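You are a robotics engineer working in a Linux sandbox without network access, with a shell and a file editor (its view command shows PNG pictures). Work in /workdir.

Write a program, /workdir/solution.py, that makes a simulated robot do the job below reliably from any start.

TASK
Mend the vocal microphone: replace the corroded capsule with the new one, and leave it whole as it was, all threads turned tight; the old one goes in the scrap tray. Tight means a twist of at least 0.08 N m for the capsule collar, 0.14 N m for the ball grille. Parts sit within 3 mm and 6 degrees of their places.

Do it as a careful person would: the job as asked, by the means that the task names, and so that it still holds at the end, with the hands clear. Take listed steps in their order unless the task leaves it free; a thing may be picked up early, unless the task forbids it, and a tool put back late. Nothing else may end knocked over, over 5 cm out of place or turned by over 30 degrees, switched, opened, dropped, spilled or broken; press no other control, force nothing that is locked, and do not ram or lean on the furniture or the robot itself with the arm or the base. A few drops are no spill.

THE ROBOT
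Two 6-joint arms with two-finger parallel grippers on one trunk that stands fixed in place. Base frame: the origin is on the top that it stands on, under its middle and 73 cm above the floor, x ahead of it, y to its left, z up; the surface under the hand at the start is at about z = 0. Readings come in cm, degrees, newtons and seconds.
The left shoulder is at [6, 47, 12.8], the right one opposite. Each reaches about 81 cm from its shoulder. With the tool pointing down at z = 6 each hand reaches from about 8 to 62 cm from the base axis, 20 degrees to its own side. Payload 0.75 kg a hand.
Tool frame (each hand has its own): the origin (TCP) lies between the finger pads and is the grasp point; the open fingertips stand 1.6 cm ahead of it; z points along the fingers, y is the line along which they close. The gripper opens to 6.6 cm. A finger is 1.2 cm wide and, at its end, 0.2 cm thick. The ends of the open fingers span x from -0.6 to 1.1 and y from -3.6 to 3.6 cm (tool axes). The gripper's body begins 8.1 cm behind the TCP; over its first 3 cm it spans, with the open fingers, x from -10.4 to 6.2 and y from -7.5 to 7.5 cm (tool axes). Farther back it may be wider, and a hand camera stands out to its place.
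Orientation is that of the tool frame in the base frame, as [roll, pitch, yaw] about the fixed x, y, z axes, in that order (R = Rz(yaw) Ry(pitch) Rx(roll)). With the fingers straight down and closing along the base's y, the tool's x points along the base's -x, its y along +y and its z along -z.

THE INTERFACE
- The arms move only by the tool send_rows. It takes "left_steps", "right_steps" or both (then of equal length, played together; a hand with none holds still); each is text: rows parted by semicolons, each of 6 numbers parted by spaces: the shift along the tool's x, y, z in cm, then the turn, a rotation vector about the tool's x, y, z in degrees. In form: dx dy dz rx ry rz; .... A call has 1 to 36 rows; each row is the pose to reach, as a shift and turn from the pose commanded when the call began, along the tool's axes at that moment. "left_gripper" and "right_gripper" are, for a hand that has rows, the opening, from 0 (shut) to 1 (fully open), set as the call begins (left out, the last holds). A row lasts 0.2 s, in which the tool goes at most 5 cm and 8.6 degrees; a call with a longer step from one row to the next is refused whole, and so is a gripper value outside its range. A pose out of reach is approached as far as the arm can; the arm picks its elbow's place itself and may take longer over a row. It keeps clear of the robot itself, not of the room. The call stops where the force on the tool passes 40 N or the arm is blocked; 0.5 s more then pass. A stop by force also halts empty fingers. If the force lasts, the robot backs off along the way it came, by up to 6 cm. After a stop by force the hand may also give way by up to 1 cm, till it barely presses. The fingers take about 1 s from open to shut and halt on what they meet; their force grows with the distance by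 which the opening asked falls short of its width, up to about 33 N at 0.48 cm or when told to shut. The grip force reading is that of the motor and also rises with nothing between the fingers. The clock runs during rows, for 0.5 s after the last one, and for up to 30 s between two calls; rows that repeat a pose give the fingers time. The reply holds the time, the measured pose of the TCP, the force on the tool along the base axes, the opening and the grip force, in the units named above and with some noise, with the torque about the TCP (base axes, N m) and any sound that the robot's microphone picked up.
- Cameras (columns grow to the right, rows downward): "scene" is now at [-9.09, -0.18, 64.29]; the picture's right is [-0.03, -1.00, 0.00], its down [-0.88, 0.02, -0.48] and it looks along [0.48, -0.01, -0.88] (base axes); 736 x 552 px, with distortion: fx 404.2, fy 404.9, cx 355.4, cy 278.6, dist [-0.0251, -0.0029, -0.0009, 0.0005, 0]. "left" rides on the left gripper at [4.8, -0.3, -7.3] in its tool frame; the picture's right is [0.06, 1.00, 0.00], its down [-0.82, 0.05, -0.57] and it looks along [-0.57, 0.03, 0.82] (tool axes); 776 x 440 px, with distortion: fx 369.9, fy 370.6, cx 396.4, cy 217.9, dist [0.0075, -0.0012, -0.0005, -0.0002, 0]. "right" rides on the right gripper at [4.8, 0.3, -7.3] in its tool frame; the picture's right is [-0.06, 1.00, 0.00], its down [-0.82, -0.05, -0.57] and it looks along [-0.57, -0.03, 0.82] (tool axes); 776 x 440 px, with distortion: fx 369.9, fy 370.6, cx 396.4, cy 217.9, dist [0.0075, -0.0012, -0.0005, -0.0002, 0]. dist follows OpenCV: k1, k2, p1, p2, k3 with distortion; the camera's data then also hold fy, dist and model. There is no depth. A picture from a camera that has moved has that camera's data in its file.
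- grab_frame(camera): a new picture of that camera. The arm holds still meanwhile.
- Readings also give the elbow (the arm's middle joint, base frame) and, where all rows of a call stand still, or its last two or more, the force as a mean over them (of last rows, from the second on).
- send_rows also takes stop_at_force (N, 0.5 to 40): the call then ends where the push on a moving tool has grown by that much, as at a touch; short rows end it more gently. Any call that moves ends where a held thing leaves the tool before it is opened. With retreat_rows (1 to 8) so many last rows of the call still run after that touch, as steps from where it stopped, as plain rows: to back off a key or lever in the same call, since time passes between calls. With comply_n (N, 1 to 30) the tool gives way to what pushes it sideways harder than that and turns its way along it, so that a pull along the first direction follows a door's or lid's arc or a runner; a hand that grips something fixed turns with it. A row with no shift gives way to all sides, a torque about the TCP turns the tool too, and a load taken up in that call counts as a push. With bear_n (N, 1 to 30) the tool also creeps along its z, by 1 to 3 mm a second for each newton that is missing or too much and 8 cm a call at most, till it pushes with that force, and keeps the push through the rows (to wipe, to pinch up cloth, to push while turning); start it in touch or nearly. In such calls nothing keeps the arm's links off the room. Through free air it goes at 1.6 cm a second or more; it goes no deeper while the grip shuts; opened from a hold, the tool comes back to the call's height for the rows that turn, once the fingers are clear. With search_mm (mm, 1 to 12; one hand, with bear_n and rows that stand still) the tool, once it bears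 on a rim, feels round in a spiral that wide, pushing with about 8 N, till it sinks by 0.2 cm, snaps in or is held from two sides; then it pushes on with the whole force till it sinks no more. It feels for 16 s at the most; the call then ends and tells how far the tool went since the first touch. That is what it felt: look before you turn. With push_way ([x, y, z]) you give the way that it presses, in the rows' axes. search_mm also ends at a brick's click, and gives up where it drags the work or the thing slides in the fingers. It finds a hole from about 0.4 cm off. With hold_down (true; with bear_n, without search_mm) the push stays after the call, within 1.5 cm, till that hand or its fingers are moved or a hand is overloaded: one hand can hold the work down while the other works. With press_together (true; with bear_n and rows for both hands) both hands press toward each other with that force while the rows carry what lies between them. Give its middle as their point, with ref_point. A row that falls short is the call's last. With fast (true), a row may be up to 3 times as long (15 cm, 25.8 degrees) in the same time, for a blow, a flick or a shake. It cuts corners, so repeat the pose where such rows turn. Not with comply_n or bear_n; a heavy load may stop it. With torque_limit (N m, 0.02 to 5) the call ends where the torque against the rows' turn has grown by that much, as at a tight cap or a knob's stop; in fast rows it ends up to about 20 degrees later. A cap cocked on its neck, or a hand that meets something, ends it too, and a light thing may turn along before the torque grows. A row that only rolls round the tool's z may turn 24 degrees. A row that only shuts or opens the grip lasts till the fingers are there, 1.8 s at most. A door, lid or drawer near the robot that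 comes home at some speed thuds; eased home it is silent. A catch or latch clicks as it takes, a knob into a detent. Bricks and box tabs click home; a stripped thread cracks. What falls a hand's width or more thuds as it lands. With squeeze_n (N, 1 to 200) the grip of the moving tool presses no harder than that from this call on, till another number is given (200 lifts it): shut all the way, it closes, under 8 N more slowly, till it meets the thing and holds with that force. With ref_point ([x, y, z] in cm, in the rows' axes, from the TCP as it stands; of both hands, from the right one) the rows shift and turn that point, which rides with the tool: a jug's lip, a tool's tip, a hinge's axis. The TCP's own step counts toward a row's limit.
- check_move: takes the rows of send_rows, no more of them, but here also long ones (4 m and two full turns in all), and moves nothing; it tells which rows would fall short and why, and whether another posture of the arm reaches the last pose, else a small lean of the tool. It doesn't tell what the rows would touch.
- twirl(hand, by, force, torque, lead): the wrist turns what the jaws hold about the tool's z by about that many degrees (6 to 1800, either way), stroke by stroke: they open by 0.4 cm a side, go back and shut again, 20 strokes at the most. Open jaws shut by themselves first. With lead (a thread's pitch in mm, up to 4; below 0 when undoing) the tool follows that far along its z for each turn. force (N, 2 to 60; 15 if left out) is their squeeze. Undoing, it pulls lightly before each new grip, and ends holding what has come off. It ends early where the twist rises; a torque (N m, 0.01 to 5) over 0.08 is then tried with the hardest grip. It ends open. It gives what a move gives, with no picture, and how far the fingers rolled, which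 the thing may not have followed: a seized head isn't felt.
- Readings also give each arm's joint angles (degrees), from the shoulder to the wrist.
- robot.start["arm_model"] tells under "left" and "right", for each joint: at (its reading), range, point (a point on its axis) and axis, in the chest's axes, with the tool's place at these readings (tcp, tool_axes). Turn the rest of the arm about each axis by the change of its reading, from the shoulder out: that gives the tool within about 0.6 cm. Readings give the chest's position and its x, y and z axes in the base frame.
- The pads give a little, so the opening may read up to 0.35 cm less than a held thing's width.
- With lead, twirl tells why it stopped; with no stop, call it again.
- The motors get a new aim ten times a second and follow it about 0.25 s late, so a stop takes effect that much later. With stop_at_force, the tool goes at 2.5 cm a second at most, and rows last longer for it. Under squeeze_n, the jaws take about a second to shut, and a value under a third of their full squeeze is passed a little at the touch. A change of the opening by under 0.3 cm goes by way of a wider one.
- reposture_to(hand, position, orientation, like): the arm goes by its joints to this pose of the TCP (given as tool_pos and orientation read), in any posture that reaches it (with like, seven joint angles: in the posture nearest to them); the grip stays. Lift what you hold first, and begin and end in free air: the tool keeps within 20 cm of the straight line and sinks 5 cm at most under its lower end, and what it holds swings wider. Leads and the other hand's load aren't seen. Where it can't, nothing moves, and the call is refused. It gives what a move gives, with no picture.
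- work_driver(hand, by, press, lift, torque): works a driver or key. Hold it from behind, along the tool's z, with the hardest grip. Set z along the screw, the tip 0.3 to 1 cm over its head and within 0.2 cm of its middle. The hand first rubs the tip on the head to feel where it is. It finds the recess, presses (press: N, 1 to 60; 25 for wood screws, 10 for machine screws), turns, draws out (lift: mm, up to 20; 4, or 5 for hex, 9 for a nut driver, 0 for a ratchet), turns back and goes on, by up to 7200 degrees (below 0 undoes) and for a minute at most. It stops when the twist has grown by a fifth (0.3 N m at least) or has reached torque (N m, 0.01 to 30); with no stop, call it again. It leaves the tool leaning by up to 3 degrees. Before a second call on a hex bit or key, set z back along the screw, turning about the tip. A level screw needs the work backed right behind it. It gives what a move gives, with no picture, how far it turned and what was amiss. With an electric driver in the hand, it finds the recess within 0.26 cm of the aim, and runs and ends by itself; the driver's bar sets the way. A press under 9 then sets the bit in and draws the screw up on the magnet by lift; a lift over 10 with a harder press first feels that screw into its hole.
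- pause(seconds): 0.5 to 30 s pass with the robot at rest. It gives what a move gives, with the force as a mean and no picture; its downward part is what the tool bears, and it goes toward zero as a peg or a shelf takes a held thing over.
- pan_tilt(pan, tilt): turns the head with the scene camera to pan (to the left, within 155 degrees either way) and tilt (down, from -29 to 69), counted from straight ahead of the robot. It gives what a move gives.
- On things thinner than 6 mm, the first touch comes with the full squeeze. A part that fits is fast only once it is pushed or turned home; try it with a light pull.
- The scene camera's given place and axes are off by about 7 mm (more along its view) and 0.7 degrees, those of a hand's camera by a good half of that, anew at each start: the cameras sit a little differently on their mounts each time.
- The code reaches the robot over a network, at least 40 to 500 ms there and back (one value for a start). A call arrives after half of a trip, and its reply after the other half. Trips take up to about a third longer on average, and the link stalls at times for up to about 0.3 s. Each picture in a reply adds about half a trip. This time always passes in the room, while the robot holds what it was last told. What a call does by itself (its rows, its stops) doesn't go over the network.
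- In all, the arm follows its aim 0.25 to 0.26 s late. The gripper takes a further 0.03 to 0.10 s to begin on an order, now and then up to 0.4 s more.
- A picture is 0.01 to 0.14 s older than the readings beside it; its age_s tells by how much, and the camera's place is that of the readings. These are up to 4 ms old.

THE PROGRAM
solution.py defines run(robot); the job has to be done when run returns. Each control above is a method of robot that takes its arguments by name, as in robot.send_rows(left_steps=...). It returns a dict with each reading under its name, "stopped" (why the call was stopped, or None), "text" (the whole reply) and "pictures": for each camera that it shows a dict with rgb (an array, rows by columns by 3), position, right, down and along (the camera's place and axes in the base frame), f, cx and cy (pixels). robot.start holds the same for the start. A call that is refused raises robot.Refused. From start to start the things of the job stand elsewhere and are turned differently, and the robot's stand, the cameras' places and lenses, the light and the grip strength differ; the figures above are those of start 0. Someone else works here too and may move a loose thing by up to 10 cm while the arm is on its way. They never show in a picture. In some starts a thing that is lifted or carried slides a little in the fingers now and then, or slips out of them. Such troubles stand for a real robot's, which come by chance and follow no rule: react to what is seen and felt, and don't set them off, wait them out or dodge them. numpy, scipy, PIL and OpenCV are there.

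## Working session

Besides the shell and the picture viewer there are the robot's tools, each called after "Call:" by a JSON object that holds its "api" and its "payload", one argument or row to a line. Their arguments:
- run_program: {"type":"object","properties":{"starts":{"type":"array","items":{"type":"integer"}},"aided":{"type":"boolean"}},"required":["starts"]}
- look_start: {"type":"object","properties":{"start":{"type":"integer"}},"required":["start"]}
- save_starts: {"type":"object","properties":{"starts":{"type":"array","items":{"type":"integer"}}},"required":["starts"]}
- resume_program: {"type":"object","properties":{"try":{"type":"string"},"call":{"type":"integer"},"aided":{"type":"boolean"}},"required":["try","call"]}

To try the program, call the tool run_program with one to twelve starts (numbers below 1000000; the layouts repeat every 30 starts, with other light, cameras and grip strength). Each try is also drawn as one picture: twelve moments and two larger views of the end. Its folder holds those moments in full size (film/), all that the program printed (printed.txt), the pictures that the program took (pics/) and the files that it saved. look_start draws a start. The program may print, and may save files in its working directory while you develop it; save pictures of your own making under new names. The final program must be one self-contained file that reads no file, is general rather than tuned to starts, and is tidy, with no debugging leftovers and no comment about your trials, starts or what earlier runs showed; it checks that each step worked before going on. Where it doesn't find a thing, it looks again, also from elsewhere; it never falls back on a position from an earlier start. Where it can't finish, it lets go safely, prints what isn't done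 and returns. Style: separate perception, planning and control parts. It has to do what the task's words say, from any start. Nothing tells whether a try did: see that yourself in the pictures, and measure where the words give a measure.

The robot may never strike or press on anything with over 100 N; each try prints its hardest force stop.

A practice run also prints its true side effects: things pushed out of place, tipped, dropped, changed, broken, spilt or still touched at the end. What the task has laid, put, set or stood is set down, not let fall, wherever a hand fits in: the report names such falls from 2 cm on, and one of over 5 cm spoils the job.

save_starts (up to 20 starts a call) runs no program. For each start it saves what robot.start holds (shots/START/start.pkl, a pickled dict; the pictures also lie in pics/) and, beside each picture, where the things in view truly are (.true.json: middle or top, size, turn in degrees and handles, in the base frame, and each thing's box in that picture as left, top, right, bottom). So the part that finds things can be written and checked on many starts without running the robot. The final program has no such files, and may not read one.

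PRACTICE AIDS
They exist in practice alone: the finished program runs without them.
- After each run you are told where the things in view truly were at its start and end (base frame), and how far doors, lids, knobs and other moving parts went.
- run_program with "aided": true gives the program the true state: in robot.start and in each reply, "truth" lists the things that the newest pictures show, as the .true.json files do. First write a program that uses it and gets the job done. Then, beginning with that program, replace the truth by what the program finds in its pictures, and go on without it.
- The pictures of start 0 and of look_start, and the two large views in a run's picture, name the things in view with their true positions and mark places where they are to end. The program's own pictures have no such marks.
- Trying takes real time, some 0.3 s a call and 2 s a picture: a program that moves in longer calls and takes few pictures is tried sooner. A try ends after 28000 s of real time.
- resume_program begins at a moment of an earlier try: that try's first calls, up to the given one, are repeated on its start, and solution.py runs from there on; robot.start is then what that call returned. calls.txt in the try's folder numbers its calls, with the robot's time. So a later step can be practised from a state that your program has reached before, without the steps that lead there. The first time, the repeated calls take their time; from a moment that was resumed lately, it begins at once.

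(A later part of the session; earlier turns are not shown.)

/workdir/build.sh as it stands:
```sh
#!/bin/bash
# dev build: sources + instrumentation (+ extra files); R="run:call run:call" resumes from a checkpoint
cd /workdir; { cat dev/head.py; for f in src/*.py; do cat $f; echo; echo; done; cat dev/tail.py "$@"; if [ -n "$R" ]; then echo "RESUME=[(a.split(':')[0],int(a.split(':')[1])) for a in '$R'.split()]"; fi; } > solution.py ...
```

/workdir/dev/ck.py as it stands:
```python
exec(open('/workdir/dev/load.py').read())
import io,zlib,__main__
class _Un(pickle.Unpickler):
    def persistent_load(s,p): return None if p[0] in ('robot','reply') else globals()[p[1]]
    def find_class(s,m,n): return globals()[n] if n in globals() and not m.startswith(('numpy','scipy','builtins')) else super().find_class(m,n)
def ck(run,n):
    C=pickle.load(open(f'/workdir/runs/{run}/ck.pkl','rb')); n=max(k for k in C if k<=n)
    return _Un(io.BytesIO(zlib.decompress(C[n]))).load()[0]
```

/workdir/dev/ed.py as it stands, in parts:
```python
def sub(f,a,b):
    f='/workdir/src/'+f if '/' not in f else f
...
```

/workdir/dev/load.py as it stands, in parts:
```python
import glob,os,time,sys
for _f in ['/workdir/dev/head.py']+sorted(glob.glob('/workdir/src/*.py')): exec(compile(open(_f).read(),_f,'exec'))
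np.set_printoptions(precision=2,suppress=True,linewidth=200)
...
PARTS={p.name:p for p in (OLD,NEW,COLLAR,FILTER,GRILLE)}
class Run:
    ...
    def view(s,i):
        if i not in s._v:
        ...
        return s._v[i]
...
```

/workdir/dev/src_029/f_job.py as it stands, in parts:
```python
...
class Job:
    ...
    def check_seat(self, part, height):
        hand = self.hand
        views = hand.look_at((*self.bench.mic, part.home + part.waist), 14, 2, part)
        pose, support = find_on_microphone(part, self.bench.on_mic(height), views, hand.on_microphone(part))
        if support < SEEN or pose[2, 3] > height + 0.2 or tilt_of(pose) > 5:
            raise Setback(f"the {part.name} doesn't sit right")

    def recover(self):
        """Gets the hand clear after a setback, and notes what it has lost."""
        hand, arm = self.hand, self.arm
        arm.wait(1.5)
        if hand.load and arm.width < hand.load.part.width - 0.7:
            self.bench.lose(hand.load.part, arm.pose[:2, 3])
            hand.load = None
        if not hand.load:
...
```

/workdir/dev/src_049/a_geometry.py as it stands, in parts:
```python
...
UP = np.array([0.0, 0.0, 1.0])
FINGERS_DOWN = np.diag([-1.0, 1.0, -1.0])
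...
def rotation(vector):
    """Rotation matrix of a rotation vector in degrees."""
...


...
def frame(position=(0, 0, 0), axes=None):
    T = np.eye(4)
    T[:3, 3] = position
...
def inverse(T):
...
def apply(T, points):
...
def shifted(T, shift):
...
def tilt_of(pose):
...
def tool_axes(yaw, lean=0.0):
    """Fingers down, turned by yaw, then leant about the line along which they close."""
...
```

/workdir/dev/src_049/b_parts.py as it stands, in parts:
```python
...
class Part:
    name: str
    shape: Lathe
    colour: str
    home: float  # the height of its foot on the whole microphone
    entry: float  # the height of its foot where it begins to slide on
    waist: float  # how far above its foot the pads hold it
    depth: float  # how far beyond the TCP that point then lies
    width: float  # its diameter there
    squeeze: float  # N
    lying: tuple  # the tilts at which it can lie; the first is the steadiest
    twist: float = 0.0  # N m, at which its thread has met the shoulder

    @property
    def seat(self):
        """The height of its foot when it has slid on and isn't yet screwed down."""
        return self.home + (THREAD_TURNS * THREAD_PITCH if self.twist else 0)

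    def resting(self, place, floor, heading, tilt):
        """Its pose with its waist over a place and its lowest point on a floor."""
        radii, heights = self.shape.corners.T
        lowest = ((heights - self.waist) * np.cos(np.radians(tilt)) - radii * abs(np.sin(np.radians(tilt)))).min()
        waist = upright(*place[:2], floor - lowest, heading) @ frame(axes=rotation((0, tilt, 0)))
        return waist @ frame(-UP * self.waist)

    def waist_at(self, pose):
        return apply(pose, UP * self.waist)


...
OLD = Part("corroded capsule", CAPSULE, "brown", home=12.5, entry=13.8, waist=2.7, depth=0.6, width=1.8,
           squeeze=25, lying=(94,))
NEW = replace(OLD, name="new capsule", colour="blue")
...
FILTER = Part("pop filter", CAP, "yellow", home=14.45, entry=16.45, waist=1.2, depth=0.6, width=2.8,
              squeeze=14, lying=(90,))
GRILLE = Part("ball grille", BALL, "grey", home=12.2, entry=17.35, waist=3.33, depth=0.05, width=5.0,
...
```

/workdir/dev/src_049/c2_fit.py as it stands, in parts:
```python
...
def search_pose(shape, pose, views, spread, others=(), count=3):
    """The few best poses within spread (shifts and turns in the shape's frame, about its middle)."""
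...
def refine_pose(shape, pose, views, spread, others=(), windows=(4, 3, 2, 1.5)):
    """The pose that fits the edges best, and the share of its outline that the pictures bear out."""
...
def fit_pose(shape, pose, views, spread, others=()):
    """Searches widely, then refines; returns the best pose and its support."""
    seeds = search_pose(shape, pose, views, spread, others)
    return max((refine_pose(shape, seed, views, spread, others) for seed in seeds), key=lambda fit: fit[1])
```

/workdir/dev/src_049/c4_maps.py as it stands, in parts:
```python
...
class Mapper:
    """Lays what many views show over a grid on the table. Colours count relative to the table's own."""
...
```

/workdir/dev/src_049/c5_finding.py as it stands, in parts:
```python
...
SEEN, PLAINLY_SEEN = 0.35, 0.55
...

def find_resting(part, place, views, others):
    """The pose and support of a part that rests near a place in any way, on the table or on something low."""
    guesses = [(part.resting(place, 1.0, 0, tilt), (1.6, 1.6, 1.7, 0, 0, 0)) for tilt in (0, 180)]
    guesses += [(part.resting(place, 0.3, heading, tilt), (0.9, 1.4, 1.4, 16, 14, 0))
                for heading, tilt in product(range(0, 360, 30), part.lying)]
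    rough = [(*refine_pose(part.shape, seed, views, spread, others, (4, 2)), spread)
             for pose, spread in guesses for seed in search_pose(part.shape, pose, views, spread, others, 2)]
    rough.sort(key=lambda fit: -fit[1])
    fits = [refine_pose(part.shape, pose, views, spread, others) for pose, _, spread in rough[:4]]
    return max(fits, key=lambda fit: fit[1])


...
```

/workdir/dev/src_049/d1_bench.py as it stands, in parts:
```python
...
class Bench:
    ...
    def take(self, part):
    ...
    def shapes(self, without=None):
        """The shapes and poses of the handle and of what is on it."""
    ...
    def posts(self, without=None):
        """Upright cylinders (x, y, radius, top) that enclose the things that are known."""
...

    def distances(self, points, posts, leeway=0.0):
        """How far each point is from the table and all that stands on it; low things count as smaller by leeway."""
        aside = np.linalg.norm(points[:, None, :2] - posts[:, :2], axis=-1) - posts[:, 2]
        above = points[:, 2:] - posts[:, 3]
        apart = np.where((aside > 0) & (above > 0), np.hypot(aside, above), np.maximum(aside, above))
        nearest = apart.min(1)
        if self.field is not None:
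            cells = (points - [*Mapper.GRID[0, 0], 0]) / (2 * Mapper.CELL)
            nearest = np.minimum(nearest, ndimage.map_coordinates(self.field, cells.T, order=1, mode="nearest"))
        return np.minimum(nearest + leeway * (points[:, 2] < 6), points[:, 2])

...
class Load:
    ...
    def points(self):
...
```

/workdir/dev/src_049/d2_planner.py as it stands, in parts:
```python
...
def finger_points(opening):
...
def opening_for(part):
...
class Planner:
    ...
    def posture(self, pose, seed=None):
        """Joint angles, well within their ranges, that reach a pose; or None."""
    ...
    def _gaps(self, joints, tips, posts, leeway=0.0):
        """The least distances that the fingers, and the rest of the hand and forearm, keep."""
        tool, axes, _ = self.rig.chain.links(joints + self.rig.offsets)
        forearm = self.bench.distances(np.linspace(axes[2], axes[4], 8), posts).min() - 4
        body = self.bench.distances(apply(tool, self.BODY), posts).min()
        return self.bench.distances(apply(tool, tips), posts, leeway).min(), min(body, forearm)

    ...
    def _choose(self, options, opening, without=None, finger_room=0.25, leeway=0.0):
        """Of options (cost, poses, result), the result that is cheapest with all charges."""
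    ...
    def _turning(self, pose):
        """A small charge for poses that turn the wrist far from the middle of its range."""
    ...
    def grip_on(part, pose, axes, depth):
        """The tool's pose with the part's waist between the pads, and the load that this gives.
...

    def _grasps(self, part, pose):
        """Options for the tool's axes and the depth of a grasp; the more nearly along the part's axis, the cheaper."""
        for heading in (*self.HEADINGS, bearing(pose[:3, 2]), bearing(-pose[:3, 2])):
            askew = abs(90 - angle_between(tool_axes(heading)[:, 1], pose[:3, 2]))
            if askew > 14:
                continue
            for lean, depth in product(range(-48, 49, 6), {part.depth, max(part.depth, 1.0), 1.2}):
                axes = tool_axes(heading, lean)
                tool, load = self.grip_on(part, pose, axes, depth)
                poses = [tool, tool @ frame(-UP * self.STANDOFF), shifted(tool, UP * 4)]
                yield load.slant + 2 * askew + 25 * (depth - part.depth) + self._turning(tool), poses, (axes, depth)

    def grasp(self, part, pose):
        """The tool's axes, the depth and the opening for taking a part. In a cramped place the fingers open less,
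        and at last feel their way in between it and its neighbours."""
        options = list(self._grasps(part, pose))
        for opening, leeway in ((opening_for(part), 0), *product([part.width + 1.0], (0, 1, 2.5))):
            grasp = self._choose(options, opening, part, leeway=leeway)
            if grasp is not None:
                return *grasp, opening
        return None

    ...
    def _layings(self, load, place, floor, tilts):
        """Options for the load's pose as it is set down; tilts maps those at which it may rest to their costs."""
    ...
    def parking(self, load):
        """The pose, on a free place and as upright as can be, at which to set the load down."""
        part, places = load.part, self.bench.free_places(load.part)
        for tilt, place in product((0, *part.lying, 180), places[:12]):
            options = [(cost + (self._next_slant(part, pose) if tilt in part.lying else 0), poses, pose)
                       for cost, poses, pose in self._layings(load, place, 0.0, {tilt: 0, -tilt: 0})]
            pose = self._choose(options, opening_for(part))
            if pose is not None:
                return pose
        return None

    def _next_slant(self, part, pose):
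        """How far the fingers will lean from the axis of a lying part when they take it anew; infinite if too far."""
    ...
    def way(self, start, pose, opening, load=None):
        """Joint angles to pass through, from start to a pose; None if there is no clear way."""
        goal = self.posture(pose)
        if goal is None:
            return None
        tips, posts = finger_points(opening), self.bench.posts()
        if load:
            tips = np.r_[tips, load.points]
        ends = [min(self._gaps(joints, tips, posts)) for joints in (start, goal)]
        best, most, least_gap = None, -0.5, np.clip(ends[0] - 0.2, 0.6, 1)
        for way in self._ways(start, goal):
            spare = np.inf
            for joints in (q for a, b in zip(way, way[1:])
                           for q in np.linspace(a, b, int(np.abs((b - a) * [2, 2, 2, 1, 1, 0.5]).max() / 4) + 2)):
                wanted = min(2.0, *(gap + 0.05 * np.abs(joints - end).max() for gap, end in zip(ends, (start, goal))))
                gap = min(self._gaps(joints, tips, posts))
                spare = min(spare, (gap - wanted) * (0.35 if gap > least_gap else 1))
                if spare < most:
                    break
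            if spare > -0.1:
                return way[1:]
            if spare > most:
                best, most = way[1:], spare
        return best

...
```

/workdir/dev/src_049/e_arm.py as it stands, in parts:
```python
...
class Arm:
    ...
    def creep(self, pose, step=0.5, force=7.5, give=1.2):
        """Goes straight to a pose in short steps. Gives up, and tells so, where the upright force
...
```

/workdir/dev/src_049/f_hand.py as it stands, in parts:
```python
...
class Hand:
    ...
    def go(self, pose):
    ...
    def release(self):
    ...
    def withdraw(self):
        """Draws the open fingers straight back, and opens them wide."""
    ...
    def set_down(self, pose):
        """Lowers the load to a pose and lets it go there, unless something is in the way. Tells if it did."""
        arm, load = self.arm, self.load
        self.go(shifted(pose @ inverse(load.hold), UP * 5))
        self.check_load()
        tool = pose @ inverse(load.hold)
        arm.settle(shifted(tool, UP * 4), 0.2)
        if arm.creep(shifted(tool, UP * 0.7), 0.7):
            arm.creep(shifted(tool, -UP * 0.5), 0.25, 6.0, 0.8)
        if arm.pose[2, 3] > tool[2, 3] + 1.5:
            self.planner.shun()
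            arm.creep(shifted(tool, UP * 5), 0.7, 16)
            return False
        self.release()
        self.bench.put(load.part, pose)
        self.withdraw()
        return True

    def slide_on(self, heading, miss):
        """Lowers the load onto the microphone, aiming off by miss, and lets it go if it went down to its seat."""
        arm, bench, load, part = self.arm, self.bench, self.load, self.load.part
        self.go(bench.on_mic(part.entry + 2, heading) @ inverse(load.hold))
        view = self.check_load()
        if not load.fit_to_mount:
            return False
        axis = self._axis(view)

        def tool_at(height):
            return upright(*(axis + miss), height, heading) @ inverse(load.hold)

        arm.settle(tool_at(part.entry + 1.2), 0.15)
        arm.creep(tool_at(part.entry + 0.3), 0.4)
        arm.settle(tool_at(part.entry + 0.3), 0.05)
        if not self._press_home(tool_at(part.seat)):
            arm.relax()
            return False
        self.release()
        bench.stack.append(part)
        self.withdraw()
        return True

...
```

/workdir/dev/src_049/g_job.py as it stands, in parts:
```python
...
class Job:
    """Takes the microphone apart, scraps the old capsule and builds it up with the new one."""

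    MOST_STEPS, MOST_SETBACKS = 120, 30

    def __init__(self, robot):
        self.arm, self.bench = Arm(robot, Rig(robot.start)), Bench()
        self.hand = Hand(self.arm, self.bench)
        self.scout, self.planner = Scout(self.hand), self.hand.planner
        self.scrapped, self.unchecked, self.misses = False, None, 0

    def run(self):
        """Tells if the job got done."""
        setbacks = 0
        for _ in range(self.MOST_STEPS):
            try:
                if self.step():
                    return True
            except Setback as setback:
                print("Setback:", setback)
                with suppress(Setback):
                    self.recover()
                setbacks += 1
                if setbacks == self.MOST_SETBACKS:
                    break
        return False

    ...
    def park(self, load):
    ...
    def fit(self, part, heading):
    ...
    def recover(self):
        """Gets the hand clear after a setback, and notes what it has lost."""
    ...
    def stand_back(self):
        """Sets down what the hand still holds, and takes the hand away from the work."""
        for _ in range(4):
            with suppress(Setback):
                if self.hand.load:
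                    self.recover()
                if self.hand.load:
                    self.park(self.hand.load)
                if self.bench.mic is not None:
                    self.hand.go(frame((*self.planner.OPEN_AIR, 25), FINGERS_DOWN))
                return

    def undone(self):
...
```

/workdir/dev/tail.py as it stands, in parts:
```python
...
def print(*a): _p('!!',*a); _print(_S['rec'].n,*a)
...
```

View /workdir/dev/v.png

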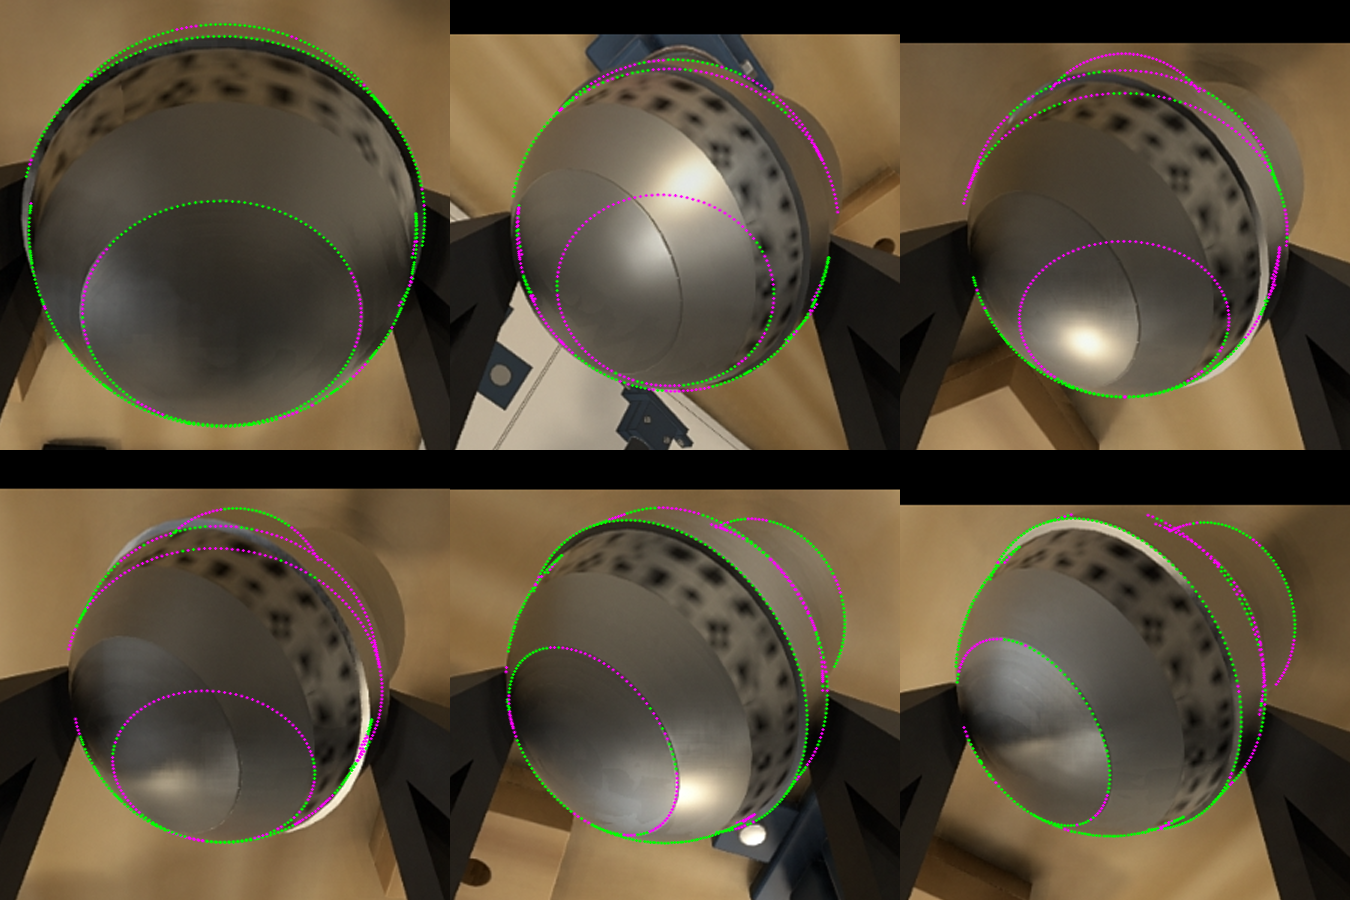

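```bash
cd /workdir && cat dev/ed.py && cat > /tmp/e1.py <<'E'
exec(open('/workdir/dev/ed.py').read())
sub('b_parts.py','squeeze=14, lying=(90,))','squeeze=14, lying=(90, 120))')
sub('b_parts.py','# the tilts at which it can lie; the first is the steadiest','# the tilts at which it can be laid down; the first is the steadiest')
sub('c5_finding.py','''def find_resting(part, place, views, others):
    """The pose and support of a part that rests near a place in any way, on the table or on something low."""
    guesses = [(part.resting(place, 1.0, 0, tilt), (1.6, 1.6, 1.7, 0, 0, 0)) for tilt in (0, 180)]
    guesses += [(part.resting(place, 0.3, heading, tilt), (0.9, 1.4, 1.4, 16, 14, 0))
                for heading, tilt in product(range(0, 360, 30), part.lying)]
    rough = [(*refine_pose(part.shape, seed, views, spread, others, (4, 2)), spread)
             for pose, spread in guesses for seed in search_pose(part.shape, pose, views, spread, others, 2)]
    rough.sort(key=lambda fit: -fit[1])
    fits = [refine_pose(part.shape, pose, views, spread, others) for pose, _, spread in rough[:4]]
    return max(fits, key=lambda fit: fit[1])
''','''def find_resting(part, place, views, others):
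    """The pose and support of a part that stands, lies or leans near a place, on the table or on something low."""
    standing = [(part.resting(place, 1.0, 0, tilt), (1.6, 1.6, 1.7, 0, 0, 0)) for tilt in (0, 180)]
    lying, leaning = ([(part.resting(place, 0.3, heading, tilt), (0.9, 1.4, 1.4, 16, 14, 0))
                       for heading, tilt in product(range(0, 360, 30), tilts)]
                      for tilts in (part.lying, (28, 58, 122, 150)))
    best = fit_likeliest(part.shape, standing + lying, views, others)
    if best[1] < SEEN + 0.1:
        best = max(best, fit_likeliest(part.shape, leaning, views, others), key=lambda fit: fit[1])
    return best
''')
sub('c2_fit.py','''    return max((refine_pose(shape, seed, views, spread, others) for seed in seeds), key=lambda fit: fit[1])''','''    return max((refine_pose(shape, seed, views, spread, others) for seed in seeds), key=lambda fit: fit[1])


def fit_likeliest(shape, guesses, views, others=()):
    """Fits many guesses (pose, spread) roughly and the best few closely; returns the best pose and its support."""
    rough = [(*refine_pose(shape, seed, views, spread, others, (4, 2)), spread)
             for pose, spread in guesses for seed in search_pose(shape, pose, views, spread, others, 2)]
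    rough.sort(key=lambda fit: -fit[1])
    return max((refine_pose(shape, pose, views, spread, others) for pose, _, spread in rough[:4]),
               key=lambda fit: fit[1])''')
sub('f_hand.py','if arm.pose[2, 3] > tool[2, 3] + 1.5:','if arm.pose[2, 3] > tool[2, 3] + (1.5 if load.seen else 2.5):')
sub('d1_bench.py','''    def distances(self, points, posts, leeway=0.0):
        """How far each point is from the table and all that stands on it; low things count as smaller by leeway."""''','''    def distances(self, points, posts, lower=0.0):
        """How far each point is from the table and all that stands on it; the relief may count as lower."""''')
sub('d1_bench.py','[*Mapper.GRID[0, 0], 0])','[*Mapper.GRID[0, 0], -lower])')
sub('d1_bench.py','np.minimum(nearest + leeway * (points[:, 2] < 6), points[:, 2])','np.minimum(nearest, points[:, 2])')
sub('d2_planner.py','''        """The least distances that the fingers, and the rest of the hand and forearm, keep."""''','''        """The least distances that the fingers, and the rest of the hand and forearm, keep.
        With leeway, the relief counts as lower, and low things as smaller for the fingers."""''')
sub('d2_planner.py','''        body = self.bench.distances(apply(tool, self.BODY), posts).min()
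        return self.bench.distances(apply(tool, tips), posts, leeway).min(), min(body, forearm)''','''        body, tips = self.bench.distances(apply(tool, self.BODY), posts, 2 * leeway).min(), apply(tool, tips)
        fingers = self.bench.distances(tips, posts, 2 * leeway) + leeway * (tips[:, 2] < 6)
        return min(fingers.min(), tips[:, 2].min()), min(body, forearm)''')
sub('d2_planner.py','def _grasps(self, part, pose):','def _grasps(self, part, pose, sways=(0,)):')
sub('d2_planner.py','''            for lean, depth in product(range(-48, 49, 6), {part.depth, max(part.depth, 1.0), 1.2}):
                axes = tool_axes(heading, lean)
''','''            for lean, depth, sway in product(range(-48, 49, 6), {part.depth, max(part.depth, 1.0), 1.2}, sways):
                axes = rotation(pose[:3, 2] * sway) @ tool_axes(heading, lean)
''')
sub('d2_planner.py','''                yield load.slant + 2 * askew + 25 * (depth - part.depth) + self._turning(tool), poses, (axes, depth)''','''                cost = load.slant + 2 * askew + abs(sway) + 25 * (depth - part.depth) + self._turning(tool)
                yield cost, poses, (axes, depth)''')
sub('d2_planner.py','''In a cramped place the fingers open less,
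        and at last feel their way in between it and its neighbours."""
        options = list(self._grasps(part, pose))
        for opening, leeway in ((opening_for(part), 0), *product([part.width + 1.0], (0, 1, 2.5))):
            grasp = self._choose(options, opening, part, leeway=leeway)''','''In a cramped place the fingers open less,
        sway about the part's axis, and at last feel their way in between it and its neighbours."""
        tries = [(opening_for(part), (0,), 0), *product([part.width + 1.0], [(0, 8, -8, 15, -15)], (0, 1, 2.5))]
        for opening, sways, leeway in tries:
            grasp = self._choose(self._grasps(part, pose, sways), opening, part, leeway=leeway)''')
sub('d2_planner.py','np.clip(ends[0] - 0.2, 0.6, 1)','min(min(ends) - 0.2, 1)')
E
python3 /tmp/e1.py && awk 'length>120{print FILENAME": "FNR}' src/*.py; cat > dev/t_a.py <<'E'
exec(open('/workdir/dev/ck.py').read())
for run,n,part in (('049_start621',434,NEW),('049_start615',376,OLD)):
    d=ck(run,n); P=d['planner']; P.shunned=[]; pose=d['bench'].poses[part]; t=time.time(); g=P.grasp(part,pose); print(run,g and (g[0][:,2],g[0][:,1],g[1:]),time.time()-t)
    if g:
        tool,load=P.grip_on(part,pose,*g[:2]); print(' gaps',P._gaps(P.posture(tool),finger_points(g[2]),d['bench'].posts(part)))
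        t=time.time(); w=P.way(d['arm'].joints,tool@frame(-UP*6),6.6); print(' way',w and len(w),time.time()-t)
        d['bench'].take(part); t=time.time(); w=P.way(P.posture(shifted(tool,UP*3)),frame((18,22,20),FINGERS_DOWN),1.8,load); print(' away',w and [P.rig.tool(q)[:3,3] for q in w],time.time()-t)
d=ck('049_start617',743); P=d['planner']; h=d['hand']; a=d['arm']; P.shunned=[]
pose=P.parking(h.load); w=P.way(a.joints,shifted(pose@inverse(h.load.hold),UP*5),4.8,h.load); print(w and [P.rig.tool(q)[:3,3] for q in w])
d=ck('049_start613',653); P=d['planner']; h=d['hand']; t=time.time(); print(P.parking(h.load),time.time()-t)
for run,calls in (('049_start612',(706,747,775,792)),('049_start618',(362,374,380,408,414))):
    R=Run('/workdir/runs/'+run)
    for f in R.fits:
        if f['kind']=='find_resting' and f['call'] in calls:
            part=PARTS[f['part']]; t=time.time(); b=ck(run,f['call'])['bench']; p,s=find_resting(part,np.round(part.waist_at(f['pose'])[:2]),[R.view(i) for i in f['views']],b.shapes(part))
            print(run,f['call'],'was %.2f now %.2f'%(f['support'],s),'tilt %.0f'%tilt_of(p),f['true'] and (apply(p,UP*part.shape.height/2)-f['true'][0],f['true'][1]),'%.0fs'%(time.time()-t))
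E
python3 dev/t_a.py
```

```text
def sub(f,a,b):
    f='/workdir/src/'+f if '/' not in f else f
    s=open(f).read(); assert s.count(a)==1,(f,s.count(a),a); open(f,'w').write(s.replace(a,b))
049_start621 (array([ 0.41, -0.31, -0.86]), array([0.76, 0.64, 0.14]), (1.2, 2.8)) 18.45309090614319
 gaps (np.float64(-0.5), np.float64(-0.4397207915985))
 way 1 0.027577877044677734
 away [array([18., 22., 20.])] 0.0321803092956543
049_start615 (array([ 0.12, -0.23, -0.97]), array([-0.26,  0.93, -0.25]), (1.2, 2.8)) 14.35629677772522
 gaps (np.float64(0.08282823720750931), np.float64(0.6449895600384263))
 way 5 0.39640378952026367
 away [array([9.31, 5.7 , 6.  ]), array([ 9.31,  5.7 , 11.  ]), array([ 9.31,  5.7 , 16.  ]), array([18., 22., 20.])] 0.16038799285888672
[array([34.85, 24.97,  8.  ]), array([18., 22., 12.]), array([18., 22., 12.]), array([23.42, 23.74,  7.87])]
[[-0.    1.   -0.   28.  ]
 [ 0.5   0.    0.87  7.96]
 [ 0.87  0.   -0.5   2.37]
 [ 0.    0.    0.    1.  ]] 114.77003788948059
049_start612 706 was 0.32 now 0.68 tilt 148 (array([ 0.07, -0.07, -0.08]), 148) 9s
049_start612 747 was 0.33 now 0.55 tilt 145 (array([ 0.01, -0.17, -0.09]), 148) 9s
049_start612 775 was 0.38 now 0.63 tilt 148 (array([ 0.07, -0.09, -0.04]), 148) 9s
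049_start612 792 was 0.40 now 0.65 tilt 148 (array([ 0.08, -0.08, -0.08]), 148) 9s
049_start618 362 was 0.28 now 0.58 tilt 28 (array([ 0.03,  0.04, -0.04]), 29) 16s
049_start618 374 was 0.17 now 0.20 tilt 67 None 19s
049_start618 374 was 0.19 now 0.21 tilt 0 None 18s
049_start618 380 was 0.25 now 0.54 tilt 28 (array([ 0.06,  0.04, -0.07]), 29) 19s
049_start618 408 was 0.25 now 0.53 tilt 28 (array([ 0.06,  0.03, -0.07]), 29) 19s
049_start618 414 was 0.19 now 0.21 tilt 81 None 18s
049_start618 414 was 0.20 now 0.20 tilt 101 None 18s
```

```bash
cd /workdir && for d in runs/0[3-4]*_start*; do f=$d/printed.txt; if [ -f $f ] && grep -q "is mended" $f; then grep -o "Setback: .*" $f | cut -c1-70 | sort | uniq -c | sort -rn | head -1 | sed "s|$| $d|"; fi; done | sort -rn | head -12; cat dev/head.py dev/doc.py; grep -n -A6 "class Setback" src/*.py; diff -rq src dev/src_049
```

```text
     10 Setback: the pop filter isn't where it was runs/049_start612
      4 Setback: there is no clear way runs/030_start25
      3 Setback: the new capsule didn't slide on runs/030_start27
      3 Setback: the fingers met something beside the capsule collar runs/034_start4
      3 Setback: stopped in row 9 (left hand): the held thing left the tool; t runs/049_start614
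      2 Setback: the new capsule didn't slide on runs/030_start1
      2 Setback: dropped on purpose runs/049_start620
      2 Setback: dropped on purpose runs/049_start619
      1 Setback: the pop filter isn't where it was runs/047_start611
      1 Setback: the pop filter isn't where it was runs/047_start610
      1 Setback: the pop filter isn't where it was runs/047_start609
      1 Setback: the pop filter isn't where it was runs/047_start608
import pickle
from contextlib import suppress
from dataclasses import dataclass, replace
from functools import cached_property
from itertools import islice, product

import cv2
import numpy as np
from scipy import ndimage
from scipy.optimize import least_squares
from scipy.spatial.transform import Rotation


"""Mends the vocal microphone with the left arm and its camera.

The hand first looks the table over, which also tells it the errors of its joints and of its camera.
It then unscrews the ball grille, lifts off the pop filter, unscrews the collar, pulls the corroded
capsule and lays it in the scrap tray, and builds the microphone up again with the new capsule.
Each part is seen before it is taken, in the fingers, and on its seat; each thread is turned till it
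meets its shoulder. A part that was moved or has slipped is looked for and taken up again.

Lengths are in cm, angles in degrees, forces in N and twists in N m.
"""

src/a_geometry.py:9:class Setback(Exception):
src/a_geometry.py-10-    """A step didn't work; it may be tried again."""
src/a_geometry.py-11-
src/a_geometry.py-12-
src/a_geometry.py-13-class NoWay(Setback):
src/a_geometry.py-14-    """The hand can't get to where it should go."""
src/a_geometry.py-15-
Files src/b_parts.py and dev/src_049/b_parts.py differ
Files src/c2_fit.py and dev/src_049/c2_fit.py differ
Files src/c5_finding.py and dev/src_049/c5_finding.py differ
Files src/d1_bench.py and dev/src_049/d1_bench.py differ
Files src/d2_planner.py and dev/src_049/d2_planner.py differ
Files src/f_hand.py and dev/src_049/f_hand.py differ
```

```bash
cd /workdir && cat > /tmp/e2.py <<'E'
exec(open('/workdir/dev/ed.py').read())
sub('/workdir/dev/head.py','from contextlib','from collections import Counter\nfrom contextlib')
sub('g_job.py','MOST_STEPS, MOST_SETBACKS = 120, 30','MOST_STEPS, MOST_SETBACKS, MOST_REPEATS = 120, 30, 8')
sub('g_job.py','        setbacks = 0\n','        setbacks = Counter()\n')
sub('g_job.py','''                setbacks += 1
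                if setbacks == self.MOST_SETBACKS:
''','''                setbacks[str(setback)] += 1
                if sum(setbacks.values()) == self.MOST_SETBACKS or max(setbacks.values()) == self.MOST_REPEATS:
''')
sub('g_job.py','''        for _ in range(4):
            with suppress(Setback):
                if self.hand.load:
                    self.recover()
                if self.hand.load:
                    self.park(self.hand.load)
                if self.bench.mic is not None:
                    self.hand.go(frame((*self.planner.OPEN_AIR, 25), FINGERS_DOWN))
                return
''','''        hand = self.hand
        for attempt in range(5):
            with suppress(Setback):
                if hand.load:
                    self.recover()
                if hand.load and attempt < 3:
                    self.park(hand.load)
                if hand.load:
                    hand.let_go()
                if self.bench.mic is not None:
                    hand.go(frame((*self.planner.OPEN_AIR, 25), FINGERS_DOWN))
                return
''')
sub('f_hand.py','''    def slide_on(self, heading, miss):''','''    def let_go(self):
        """Lowers the load where it is till it rests on something, and lets it go."""
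        tool = self.arm.pose
        self.arm.creep(shifted(tool, -UP * apply(tool, self.load.points)[:, 2].min()))
        self.release()
        self.withdraw()

    def slide_on(self, heading, miss):''')
sub('d2_planner.py','''            options = [(cost + (self._next_slant(part, pose) if tilt in part.lying else 0), poses, pose)
                       for cost, poses, pose in self._layings(load, place, 0.0, {tilt: 0, -tilt: 0})]
            pose = self._choose(options, opening_for(part))
''','''            options = self._layings(load, place, 0.0, {tilt: 0, -tilt: 0})
            if tilt in part.lying:
                options = [(cost + self._next_slant(part, pose), poses, pose) for cost, poses, pose in options
                           if self._choose([(cost, poses, pose)], opening_for(part)) is not None]
            pose = self._choose(options, opening_for(part))
''')
E
python3 /tmp/e2.py && awk 'length>120{print FILENAME": "FNR}' src/*.py; cat > dev/t_a.py <<'E'
exec(open('/workdir/dev/ck.py').read())
d=ck('049_start613',653); P=d['planner']; h=d['hand']; t=time.time(); print(P.parking(h.load),time.time()-t)
E
python3 dev/t_a.py; for s in 612 613 615 616 617 618 621; do python3 -c "
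import pickle; print($s,sorted(pickle.load(open('runs/049_start$s/ck.pkl','rb')))[:40])"; done
```

```text
[[-0.    1.   -0.   28.  ]
 [ 0.5   0.    0.87  7.96]
 [ 0.87  0.   -0.5   2.37]
 [ 0.    0.    0.    1.  ]] 12.879178762435913
612 [0, 30, 36, 124, 145, 168, 190, 254, 275, 313, 317, 341, 367, 390, 420, 424, 448, 461, 465, 502, 539, 570, 653, 676, 689, 775, 786, 874, 885, 973, 984, 1072, 1083, 1171, 1183, 1271, 1281, 1369, 1380, 1468]
613 [0, 30, 36, 107, 128, 152, 173, 241, 263, 301, 321, 345, 370, 392, 418, 422, 444, 470, 545, 570, 576, 595, 614, 636, 653, 675, 692, 714, 731, 752, 770, 791, 808, 830, 848, 870, 888, 912, 929, 951]
615 [0, 30, 37, 115, 119, 153, 174, 201, 221, 289, 309, 349, 372, 379, 389, 396, 406, 413, 423, 430, 440, 447, 457, 464, 474, 481, 491, 498, 508, 515, 525, 532, 542, 549, 559, 566, 576, 583, 593, 600]
616 [0, 30, 37, 109, 129, 164, 168, 190, 210, 285, 306, 342, 346, 372, 401, 427, 450, 454, 476, 507, 587, 609, 635, 639, 661, 665, 668, 678, 689, 700, 711, 722, 733, 744, 745, 746, 747, 748, 760, 771]
617 [0, 30, 36, 101, 122, 145, 167, 223, 245, 281, 285, 310, 316, 327, 348, 375, 396, 416, 437, 461, 465, 492, 521, 608, 633, 665, 669, 691, 697, 724, 742, 743, 744, 745, 746, 747, 748, 749, 750, 751]
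618 [0, 30, 48, 113, 134, 157, 179, 256, 276, 318, 322, 350, 356, 457, 536, 615, 692, 769, 846, 923, 1000, 1077, 1154, 1231, 1308, 1385, 1462, 1539, 1616, 1695, 1772, 1849, 1926, 2004, 2011, 2113, 2120, 2221, 2298, 2377]
621 [0, 30, 38, 114, 135, 159, 179, 246, 267, 302, 306, 331, 337, 348, 373, 401, 414, 434, 437, 443, 446, 452, 455, 461, 464, 470, 473, 479, 482, 488, 491, 497, 500, 506, 509, 515, 518, 524, 527, 533]
```

```bash
cd /workdir && R="049_start612:689 049_start613:653 049_start615:372 049_start616:668 049_start617:742 049_start618:356 049_start621:434" ./build.sh && tail -1 solution.py
```

```text
RESUME=[(a.split(':')[0],int(a.split(':')[1])) for a in '049_start612:689 049_start613:653 049_start615:372 049_start616:668 049_start617:742 049_start618:356 049_start621:434'.split()]
```

Call:
{"api": "resume_program", "payload": {
  "try": "049_start621",
  "call": 434,
  "aided": true
}}

```text
start 621: the program ran to its end; ended at 1279 s after 387 calls; force stops 0; side effects: none; picture: runs/050_start621/film.png
truly, at the start (base frame, cm): new capsule middle [19.8, 5.5, 2.9], turned -63.0 degrees; ball grille middle [19.8, 10.0, 15.1], turned -90.0 degrees; scrap tray top [13.3, -3.4, 0.4], turned -86.0 degrees; diffuser frame middle [27.3, -42.0, 1.6], turned -90.0 degrees; medium block middle [24.8, -58.5, 2.8], turned -99.0 degrees; microphone leaflet middle [45.2, 13.5, 13.3], turned -74.0 degrees; capsule stand middle [16.8, 23.0, 1.3], turned -90.0 degrees; diffuser leaflet middle [56.7, -42.0, 13.3], turned -90.0 degrees; long block middle [24.8, -25.5, 4.0], turned -83.0 degrees; extra long block middle [40.8, -25.5, 5.3], turned -91.0 degrees; short block middle [32.8, -25.5, 1.5], turned -91.0 degrees; short block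 middle [16.8, -25.5, 1.5], turned -83.0 degrees; extra long block middle [32.8, -17.5, 5.3], turned -85.0 degrees; long block middle [24.8, -17.5, 4.0], turned -94.0 degrees; medium block middle [16.8, -17.5, 2.8], turned -88.0 degrees; short block middle [40.8, -17.5, 1.5], turned -94.0 degrees
truly, at the end (base frame, cm): ball grille middle [19.8, 10.0, 15.1], turned 0.0 degrees; corroded capsule middle [13.0, -3.1, 1.4], turned 14.0 degrees; scrap tray top [13.3, -3.4, 0.4], turned -86.0 degrees; capsule stand middle [16.8, 23.0, 1.3], turned -90.0 degrees; diffuser frame middle [27.3, -42.0, 1.6], turned -90.0 degrees; medium block middle [24.8, -58.5, 2.8], turned -99.0 degrees; microphone leaflet middle [45.2, 13.5, 13.3], turned -74.0 degrees; scrap tray middle [13.3, -3.4, 1.4], turned -86.0 degrees; diffuser leaflet middle [56.7, -42.0, 13.3], turned -90.0 degrees; long block middle [24.8, -25.5, 4.0], turned -83.0 degrees; extra long block middle [40.8, -25.5, 5.3], turned -91.0 degrees; short block middle [32.8, -25.5, 1.5], turned -91.0 degrees; short block middle [16.8, -25.5, 1.5], turned -83.0 degrees; extra long block middle [32.8, -17.5, 5.3], turned -85.0 degrees; long block middle [24.8, -17.5, 4.0], turned -94.0 degrees; medium block middle [16.8, -17.5, 2.8], turned -88.0 degrees
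resumed 049_start621 434 0.0
821 The microphone is mended and the corroded capsule is in the scrap tray.
821 END real 812s cpu 30s ['new', 'collar', 'filter', 'grille'] True
```

Call:
{"api": "resume_program", "payload": {
  "try": "049_start615",
  "call": 372,
  "aided": true
}}

```text
start 615: the program ran to its end; ended at 1204 s after 437 calls; force stops 0; side effects: none; picture: runs/051_start615/film.png
truly, at the start (base frame, cm): new capsule middle [12.7, 12.6, 2.0], turned -15.0 degrees; ball grille middle [14.8, 5.0, 15.1], turned -90.0 degrees; scrap tray top [17.4, -11.9, 0.4], turned -58.0 degrees; diffuser leaflet middle [51.7, -47.0, 13.3], turned -90.0 degrees; microphone leaflet middle [39.9, 15.5, 13.3], turned -95.0 degrees; extra long block middle [35.8, -30.5, 5.3], turned -91.0 degrees; diffuser frame middle [22.3, -47.0, 1.6], turned -90.0 degrees; short block middle [27.8, -30.5, 1.5], turned -91.0 degrees; capsule stand middle [11.8, 18.0, 1.3], turned -90.0 degrees; long block middle [19.8, -30.5, 4.0], turned -83.0 degrees; extra long block middle [27.8, -22.5, 5.3], turned -85.0 degrees; medium block middle [19.8, -63.5, 2.8], turned -99.0 degrees; short block middle [35.8, -22.5, 1.5], turned -94.0 degrees; long block middle [19.8, -22.5, 4.0], turned -94.0 degrees; short block middle [11.8, -30.5, 1.5], turned -83.0 degrees
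truly, at the end (base frame, cm): ball grille middle [14.8, 5.0, 15.1], turned 75.0 degrees; corroded capsule middle [17.6, -11.3, 1.4], turned -169.0 degrees; scrap tray top [17.4, -11.7, 0.4], turned -58.0 degrees; diffuser leaflet middle [51.7, -47.0, 13.3], turned -90.0 degrees; capsule stand middle [11.8, 18.0, 1.3], turned -90.0 degrees; microphone leaflet middle [39.9, 15.5, 13.3], turned -95.0 degrees; extra long block middle [35.8, -30.5, 5.3], turned -91.0 degrees; diffuser frame middle [22.3, -47.0, 1.6], turned -90.0 degrees; short block middle [27.8, -30.5, 1.5], turned -91.0 degrees; long block middle [19.8, -30.5, 4.0], turned -83.0 degrees; extra long block middle [27.8, -22.5, 5.3], turned -85.0 degrees; medium block middle [19.8, -63.5, 2.8], turned -99.0 degrees; short block middle [35.8, -22.5, 1.5], turned -94.0 degrees; long block middle [19.8, -22.5, 4.0], turned -94.0 degrees; scrap tray middle [17.4, -11.7, 1.4], turned -58.0 degrees; short block middle [11.8, -30.5, 1.5], turned -83.0 degrees
resumed 049_start615 372 0.0
809 The microphone is mended and the corroded capsule is in the scrap tray.
809 END real 855s cpu 43s ['new', 'collar', 'filter', 'grille'] True
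```

Call:
{"api": "resume_program", "payload": {
  "try": "049_start618",
  "call": 356,
  "aided": true
}}

```text
start 618: the program ran to its end; ended at 1075 s after 449 calls; force stops 0; side effects: none; picture: runs/052_start618/film.png
truly, at the start (base frame, cm): new capsule middle [4.6, 23.1, 2.0], turned 29.0 degrees; ball grille middle [14.8, 5.0, 15.1], turned -90.0 degrees; scrap tray top [25.3, -3.9, 0.4], turned 56.0 degrees; diffuser leaflet middle [51.7, -47.0, 13.3], turned -90.0 degrees; extra long block middle [35.8, -30.5, 5.3], turned -91.0 degrees; diffuser frame middle [22.3, -47.0, 1.6], turned -90.0 degrees; short block middle [27.8, -30.5, 1.5], turned -91.0 degrees; microphone leaflet middle [44.4, 12.6, 13.3], turned -88.0 degrees; long block middle [19.8, -30.5, 4.0], turned -83.0 degrees; extra long block middle [27.8, -22.5, 5.3], turned -85.0 degrees; medium block middle [19.8, -63.5, 2.8], turned -99.0 degrees; short block middle [35.8, -22.5, 1.5], turned -94.0 degrees; long block middle [19.8, -22.5, 4.0], turned -94.0 degrees; capsule stand middle [11.8, 18.0, 1.3], turned -90.0 degrees; short block middle [11.8, -30.5, 1.5], turned -83.0 degrees
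truly, at the end (base frame, cm): ball grille middle [14.8, 5.0, 15.1], turned -42.0 degrees; corroded capsule middle [26.6, -7.3, 1.4], turned -160.0 degrees; scrap tray top [26.3, -3.8, 0.4], turned 57.0 degrees; diffuser leaflet middle [51.7, -47.0, 13.3], turned -90.0 degrees; capsule stand middle [11.8, 18.0, 1.3], turned -90.0 degrees; extra long block middle [35.8, -30.5, 5.3], turned -91.0 degrees; microphone leaflet middle [44.4, 12.6, 13.3], turned -88.0 degrees; diffuser frame middle [22.3, -47.0, 1.6], turned -90.0 degrees; short block middle [27.8, -30.5, 1.5], turned -91.0 degrees; long block middle [19.8, -30.5, 4.0], turned -83.0 degrees; scrap tray middle [26.3, -3.8, 1.4], turned 57.0 degrees; extra long block middle [27.8, -22.5, 5.3], turned -85.0 degrees; medium block middle [19.8, -63.5, 2.8], turned -99.0 degrees; short block middle [35.8, -22.5, 1.5], turned -94.0 degrees; long block middle [19.8, -22.5, 4.0], turned -94.0 degrees; short block middle [11.8, -30.5, 1.5], turned -83.0 degrees
resumed 049_start618 356 0.0
805 The microphone is mended and the corroded capsule is in the scrap tray.
805 END real 601s cpu 43s ['new', 'collar', 'filter', 'grille'] True
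```

Call:
{"api": "resume_program", "payload": {
  "try": "049_start613",
  "call": 653,
  "aided": true
}}

```text
start 613: the program ran to its end; ended at 1345 s after 257 calls; force stops 0; side effects: none; picture: runs/053_start613/film.png
truly, at the start (base frame, cm): new capsule middle [27.4, 10.5, 2.0], turned -162.0 degrees; ball grille middle [19.8, 0.0, 15.1], turned -90.0 degrees; scrap tray top [18.8, -12.5, 0.4], turned -81.0 degrees; extra long block middle [40.8, -35.5, 5.3], turned -91.0 degrees; diffuser leaflet middle [56.7, -52.0, 13.3], turned -90.0 degrees; microphone leaflet middle [44.7, -1.0, 13.3], turned -95.0 degrees; capsule stand middle [16.8, 13.0, 1.3], turned -90.0 degrees; short block middle [32.8, -35.5, 1.5], turned -91.0 degrees; diffuser frame middle [27.3, -52.0, 1.6], turned -90.0 degrees; long block middle [24.8, -35.5, 4.0], turned -83.0 degrees; extra long block middle [32.8, -27.5, 5.3], turned -85.0 degrees; short block middle [40.8, -27.5, 1.5], turned -94.0 degrees; long block middle [24.8, -27.5, 4.0], turned -94.0 degrees; medium block middle [24.8, -68.5, 2.8], turned -99.0 degrees; scrap tray middle [18.8, -12.5, 1.4], turned -81.0 degrees; short block middle [16.8, -35.5, 1.5], turned -83.0 degrees
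truly, at the end (base frame, cm): ball grille middle [19.8, 0.0, 15.1], turned 49.0 degrees; corroded capsule middle [19.0, -12.8, 1.4], turned 171.0 degrees; scrap tray top [18.8, -12.6, 0.4], turned -81.0 degrees; capsule stand middle [16.8, 13.0, 1.3], turned -90.0 degrees; extra long block middle [40.8, -35.5, 5.3], turned -91.0 degrees; diffuser leaflet middle [56.7, -52.0, 13.3], turned -90.0 degrees; short block middle [32.8, -35.5, 1.5], turned -91.0 degrees; diffuser frame middle [27.3, -52.0, 1.6], turned -90.0 degrees; long block middle [24.8, -35.5, 4.0], turned -83.0 degrees; extra long block middle [32.8, -27.5, 5.3], turned -85.0 degrees; short block middle [40.8, -27.5, 1.5], turned -94.0 degrees; long block middle [24.8, -27.5, 4.0], turned -94.0 degrees; medium block middle [24.8, -68.5, 2.8], turned -99.0 degrees; short block middle [16.8, -35.5, 1.5], turned -83.0 degrees; microphone leaflet middle [44.7, -1.0, 13.3], turned -95.0 degrees; medium block middle [16.8, -27.5, 2.8], turned -88.0 degrees
resumed 049_start613 653 0.10000000000000142
678 Setback: the pop filter isn't where it was
910 The microphone is mended and the corroded capsule is in the scrap tray.
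910 END real 346s cpu 38s ['new', 'collar', 'filter', 'grille'] True
```

Call:
{"api": "resume_program", "payload": {
  "try": "049_start617",
  "call": 742,
  "aided": true
}}

```text
start 617: the program ran to its end; ended at 1327 s after 203 calls; force stops 0; side effects: none; picture: runs/054_start617/film.png
truly, at the start (base frame, cm): new capsule middle [9.1, 12.7, 1.0], turned 172.0 degrees; ball grille middle [19.8, 10.0, 15.1], turned -90.0 degrees; scrap tray top [18.2, -5.3, 0.4], turned -91.0 degrees; diffuser frame middle [27.3, -42.0, 1.6], turned -90.0 degrees; medium block middle [24.8, -58.5, 2.8], turned -99.0 degrees; diffuser leaflet middle [56.7, -42.0, 13.3], turned -90.0 degrees; long block middle [24.8, -25.5, 4.0], turned -83.0 degrees; extra long block middle [40.8, -25.5, 5.3], turned -91.0 degrees; short block middle [32.8, -25.5, 1.5], turned -91.0 degrees; short block middle [16.8, -25.5, 1.5], turned -83.0 degrees; extra long block middle [32.8, -17.5, 5.3], turned -85.0 degrees; microphone leaflet middle [49.5, 13.0, 13.3], turned -80.0 degrees; capsule stand middle [9.8, 20.1, 1.3], turned -93.0 degrees; long block middle [24.8, -17.5, 4.0], turned -94.0 degrees
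truly, at the end (base frame, cm): ball grille middle [19.8, 10.0, 15.1], turned -169.0 degrees; corroded capsule middle [18.6, -6.3, 1.4], turned -7.0 degrees; scrap tray top [18.4, -5.8, 0.4], turned -94.0 degrees; capsule stand middle [9.8, 20.1, 1.3], turned -93.0 degrees; diffuser frame middle [27.3, -42.0, 1.6], turned -90.0 degrees; medium block middle [24.8, -58.5, 2.8], turned -99.0 degrees; microphone leaflet middle [49.5, 13.0, 13.3], turned -80.0 degrees; scrap tray middle [18.4, -5.8, 1.4], turned -94.0 degrees; diffuser leaflet middle [56.7, -42.0, 13.3], turned -90.0 degrees; long block middle [24.8, -25.5, 4.0], turned -83.0 degrees; extra long block middle [40.8, -25.5, 5.3], turned -91.0 degrees; short block middle [32.8, -25.5, 1.5], turned -91.0 degrees; short block middle [16.8, -25.5, 1.5], turned -83.0 degrees; extra long block middle [32.8, -17.5, 5.3], turned -85.0 degrees; long block middle [24.8, -17.5, 4.0], turned -94.0 degrees; medium block middle [16.8, -17.5, 2.8], turned -88.0 degrees
resumed 049_start617 742 0.4000000000000057
945 The microphone is mended and the corroded capsule is in the scrap tray.
945 END real 286s cpu 18s ['new', 'collar', 'filter', 'grille'] True
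```

Call:
{"api": "resume_program", "payload": {
  "try": "049_start616",
  "call": 668,
  "aided": true
}}

```text
start 616: the program ran to its end; ended at 1149 s after 174 calls; force stops 0; side effects: none; picture: runs/055_start616/film.png
truly, at the start (base frame, cm): new capsule middle [23.8, -1.2, 2.0], turned -126.0 degrees; ball grille middle [19.8, 0.0, 15.1], turned -90.0 degrees; scrap tray top [12.3, -12.2, 0.4], turned -55.0 degrees; microphone leaflet middle [41.9, 11.9, 13.3], turned -86.0 degrees; extra long block middle [40.8, -35.5, 5.3], turned -91.0 degrees; diffuser leaflet middle [56.7, -52.0, 13.3], turned -90.0 degrees; capsule stand middle [16.8, 13.0, 1.3], turned -90.0 degrees; short block middle [32.8, -35.5, 1.5], turned -91.0 degrees; diffuser frame middle [27.3, -52.0, 1.6], turned -90.0 degrees; long block middle [24.8, -35.5, 4.0], turned -83.0 degrees; extra long block middle [32.8, -27.5, 5.3], turned -85.0 degrees; short block middle [40.8, -27.5, 1.5], turned -94.0 degrees; long block middle [24.8, -27.5, 4.0], turned -94.0 degrees; medium block middle [24.8, -68.5, 2.8], turned -99.0 degrees; short block middle [16.8, -35.5, 1.5], turned -83.0 degrees; scrap tray middle [12.3, -12.2, 1.4], turned -55.0 degrees
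truly, at the end (base frame, cm): ball grille middle [19.8, 0.0, 15.1], turned 12.0 degrees; corroded capsule middle [12.3, -9.5, 1.4], turned 157.0 degrees; scrap tray top [12.3, -12.1, 0.4], turned -55.0 degrees; capsule stand middle [16.7, 13.2, 1.3], turned -88.0 degrees; extra long block middle [40.8, -35.5, 5.3], turned -91.0 degrees; diffuser leaflet middle [56.7, -52.0, 13.3], turned -90.0 degrees; microphone leaflet middle [41.9, 11.9, 13.3], turned -86.0 degrees; short block middle [32.8, -35.5, 1.5], turned -91.0 degrees; diffuser frame middle [27.3, -52.0, 1.6], turned -90.0 degrees; long block middle [24.8, -35.5, 4.0], turned -83.0 degrees; extra long block middle [32.8, -27.5, 5.3], turned -85.0 degrees; short block middle [40.8, -27.5, 1.5], turned -94.0 degrees; long block middle [24.8, -27.5, 4.0], turned -94.0 degrees; medium block middle [24.8, -68.5, 2.8], turned -99.0 degrees; short block middle [16.8, -35.5, 1.5], turned -83.0 degrees; medium block middle [16.8, -27.5, 2.8], turned -88.0 degrees
resumed 049_start616 668 0.0
686 Setback: the ball grille isn't where it was
842 The microphone is mended and the corroded capsule is in the scrap tray.
842 END real 255s cpu 37s ['new', 'collar', 'filter', 'grille'] True
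```

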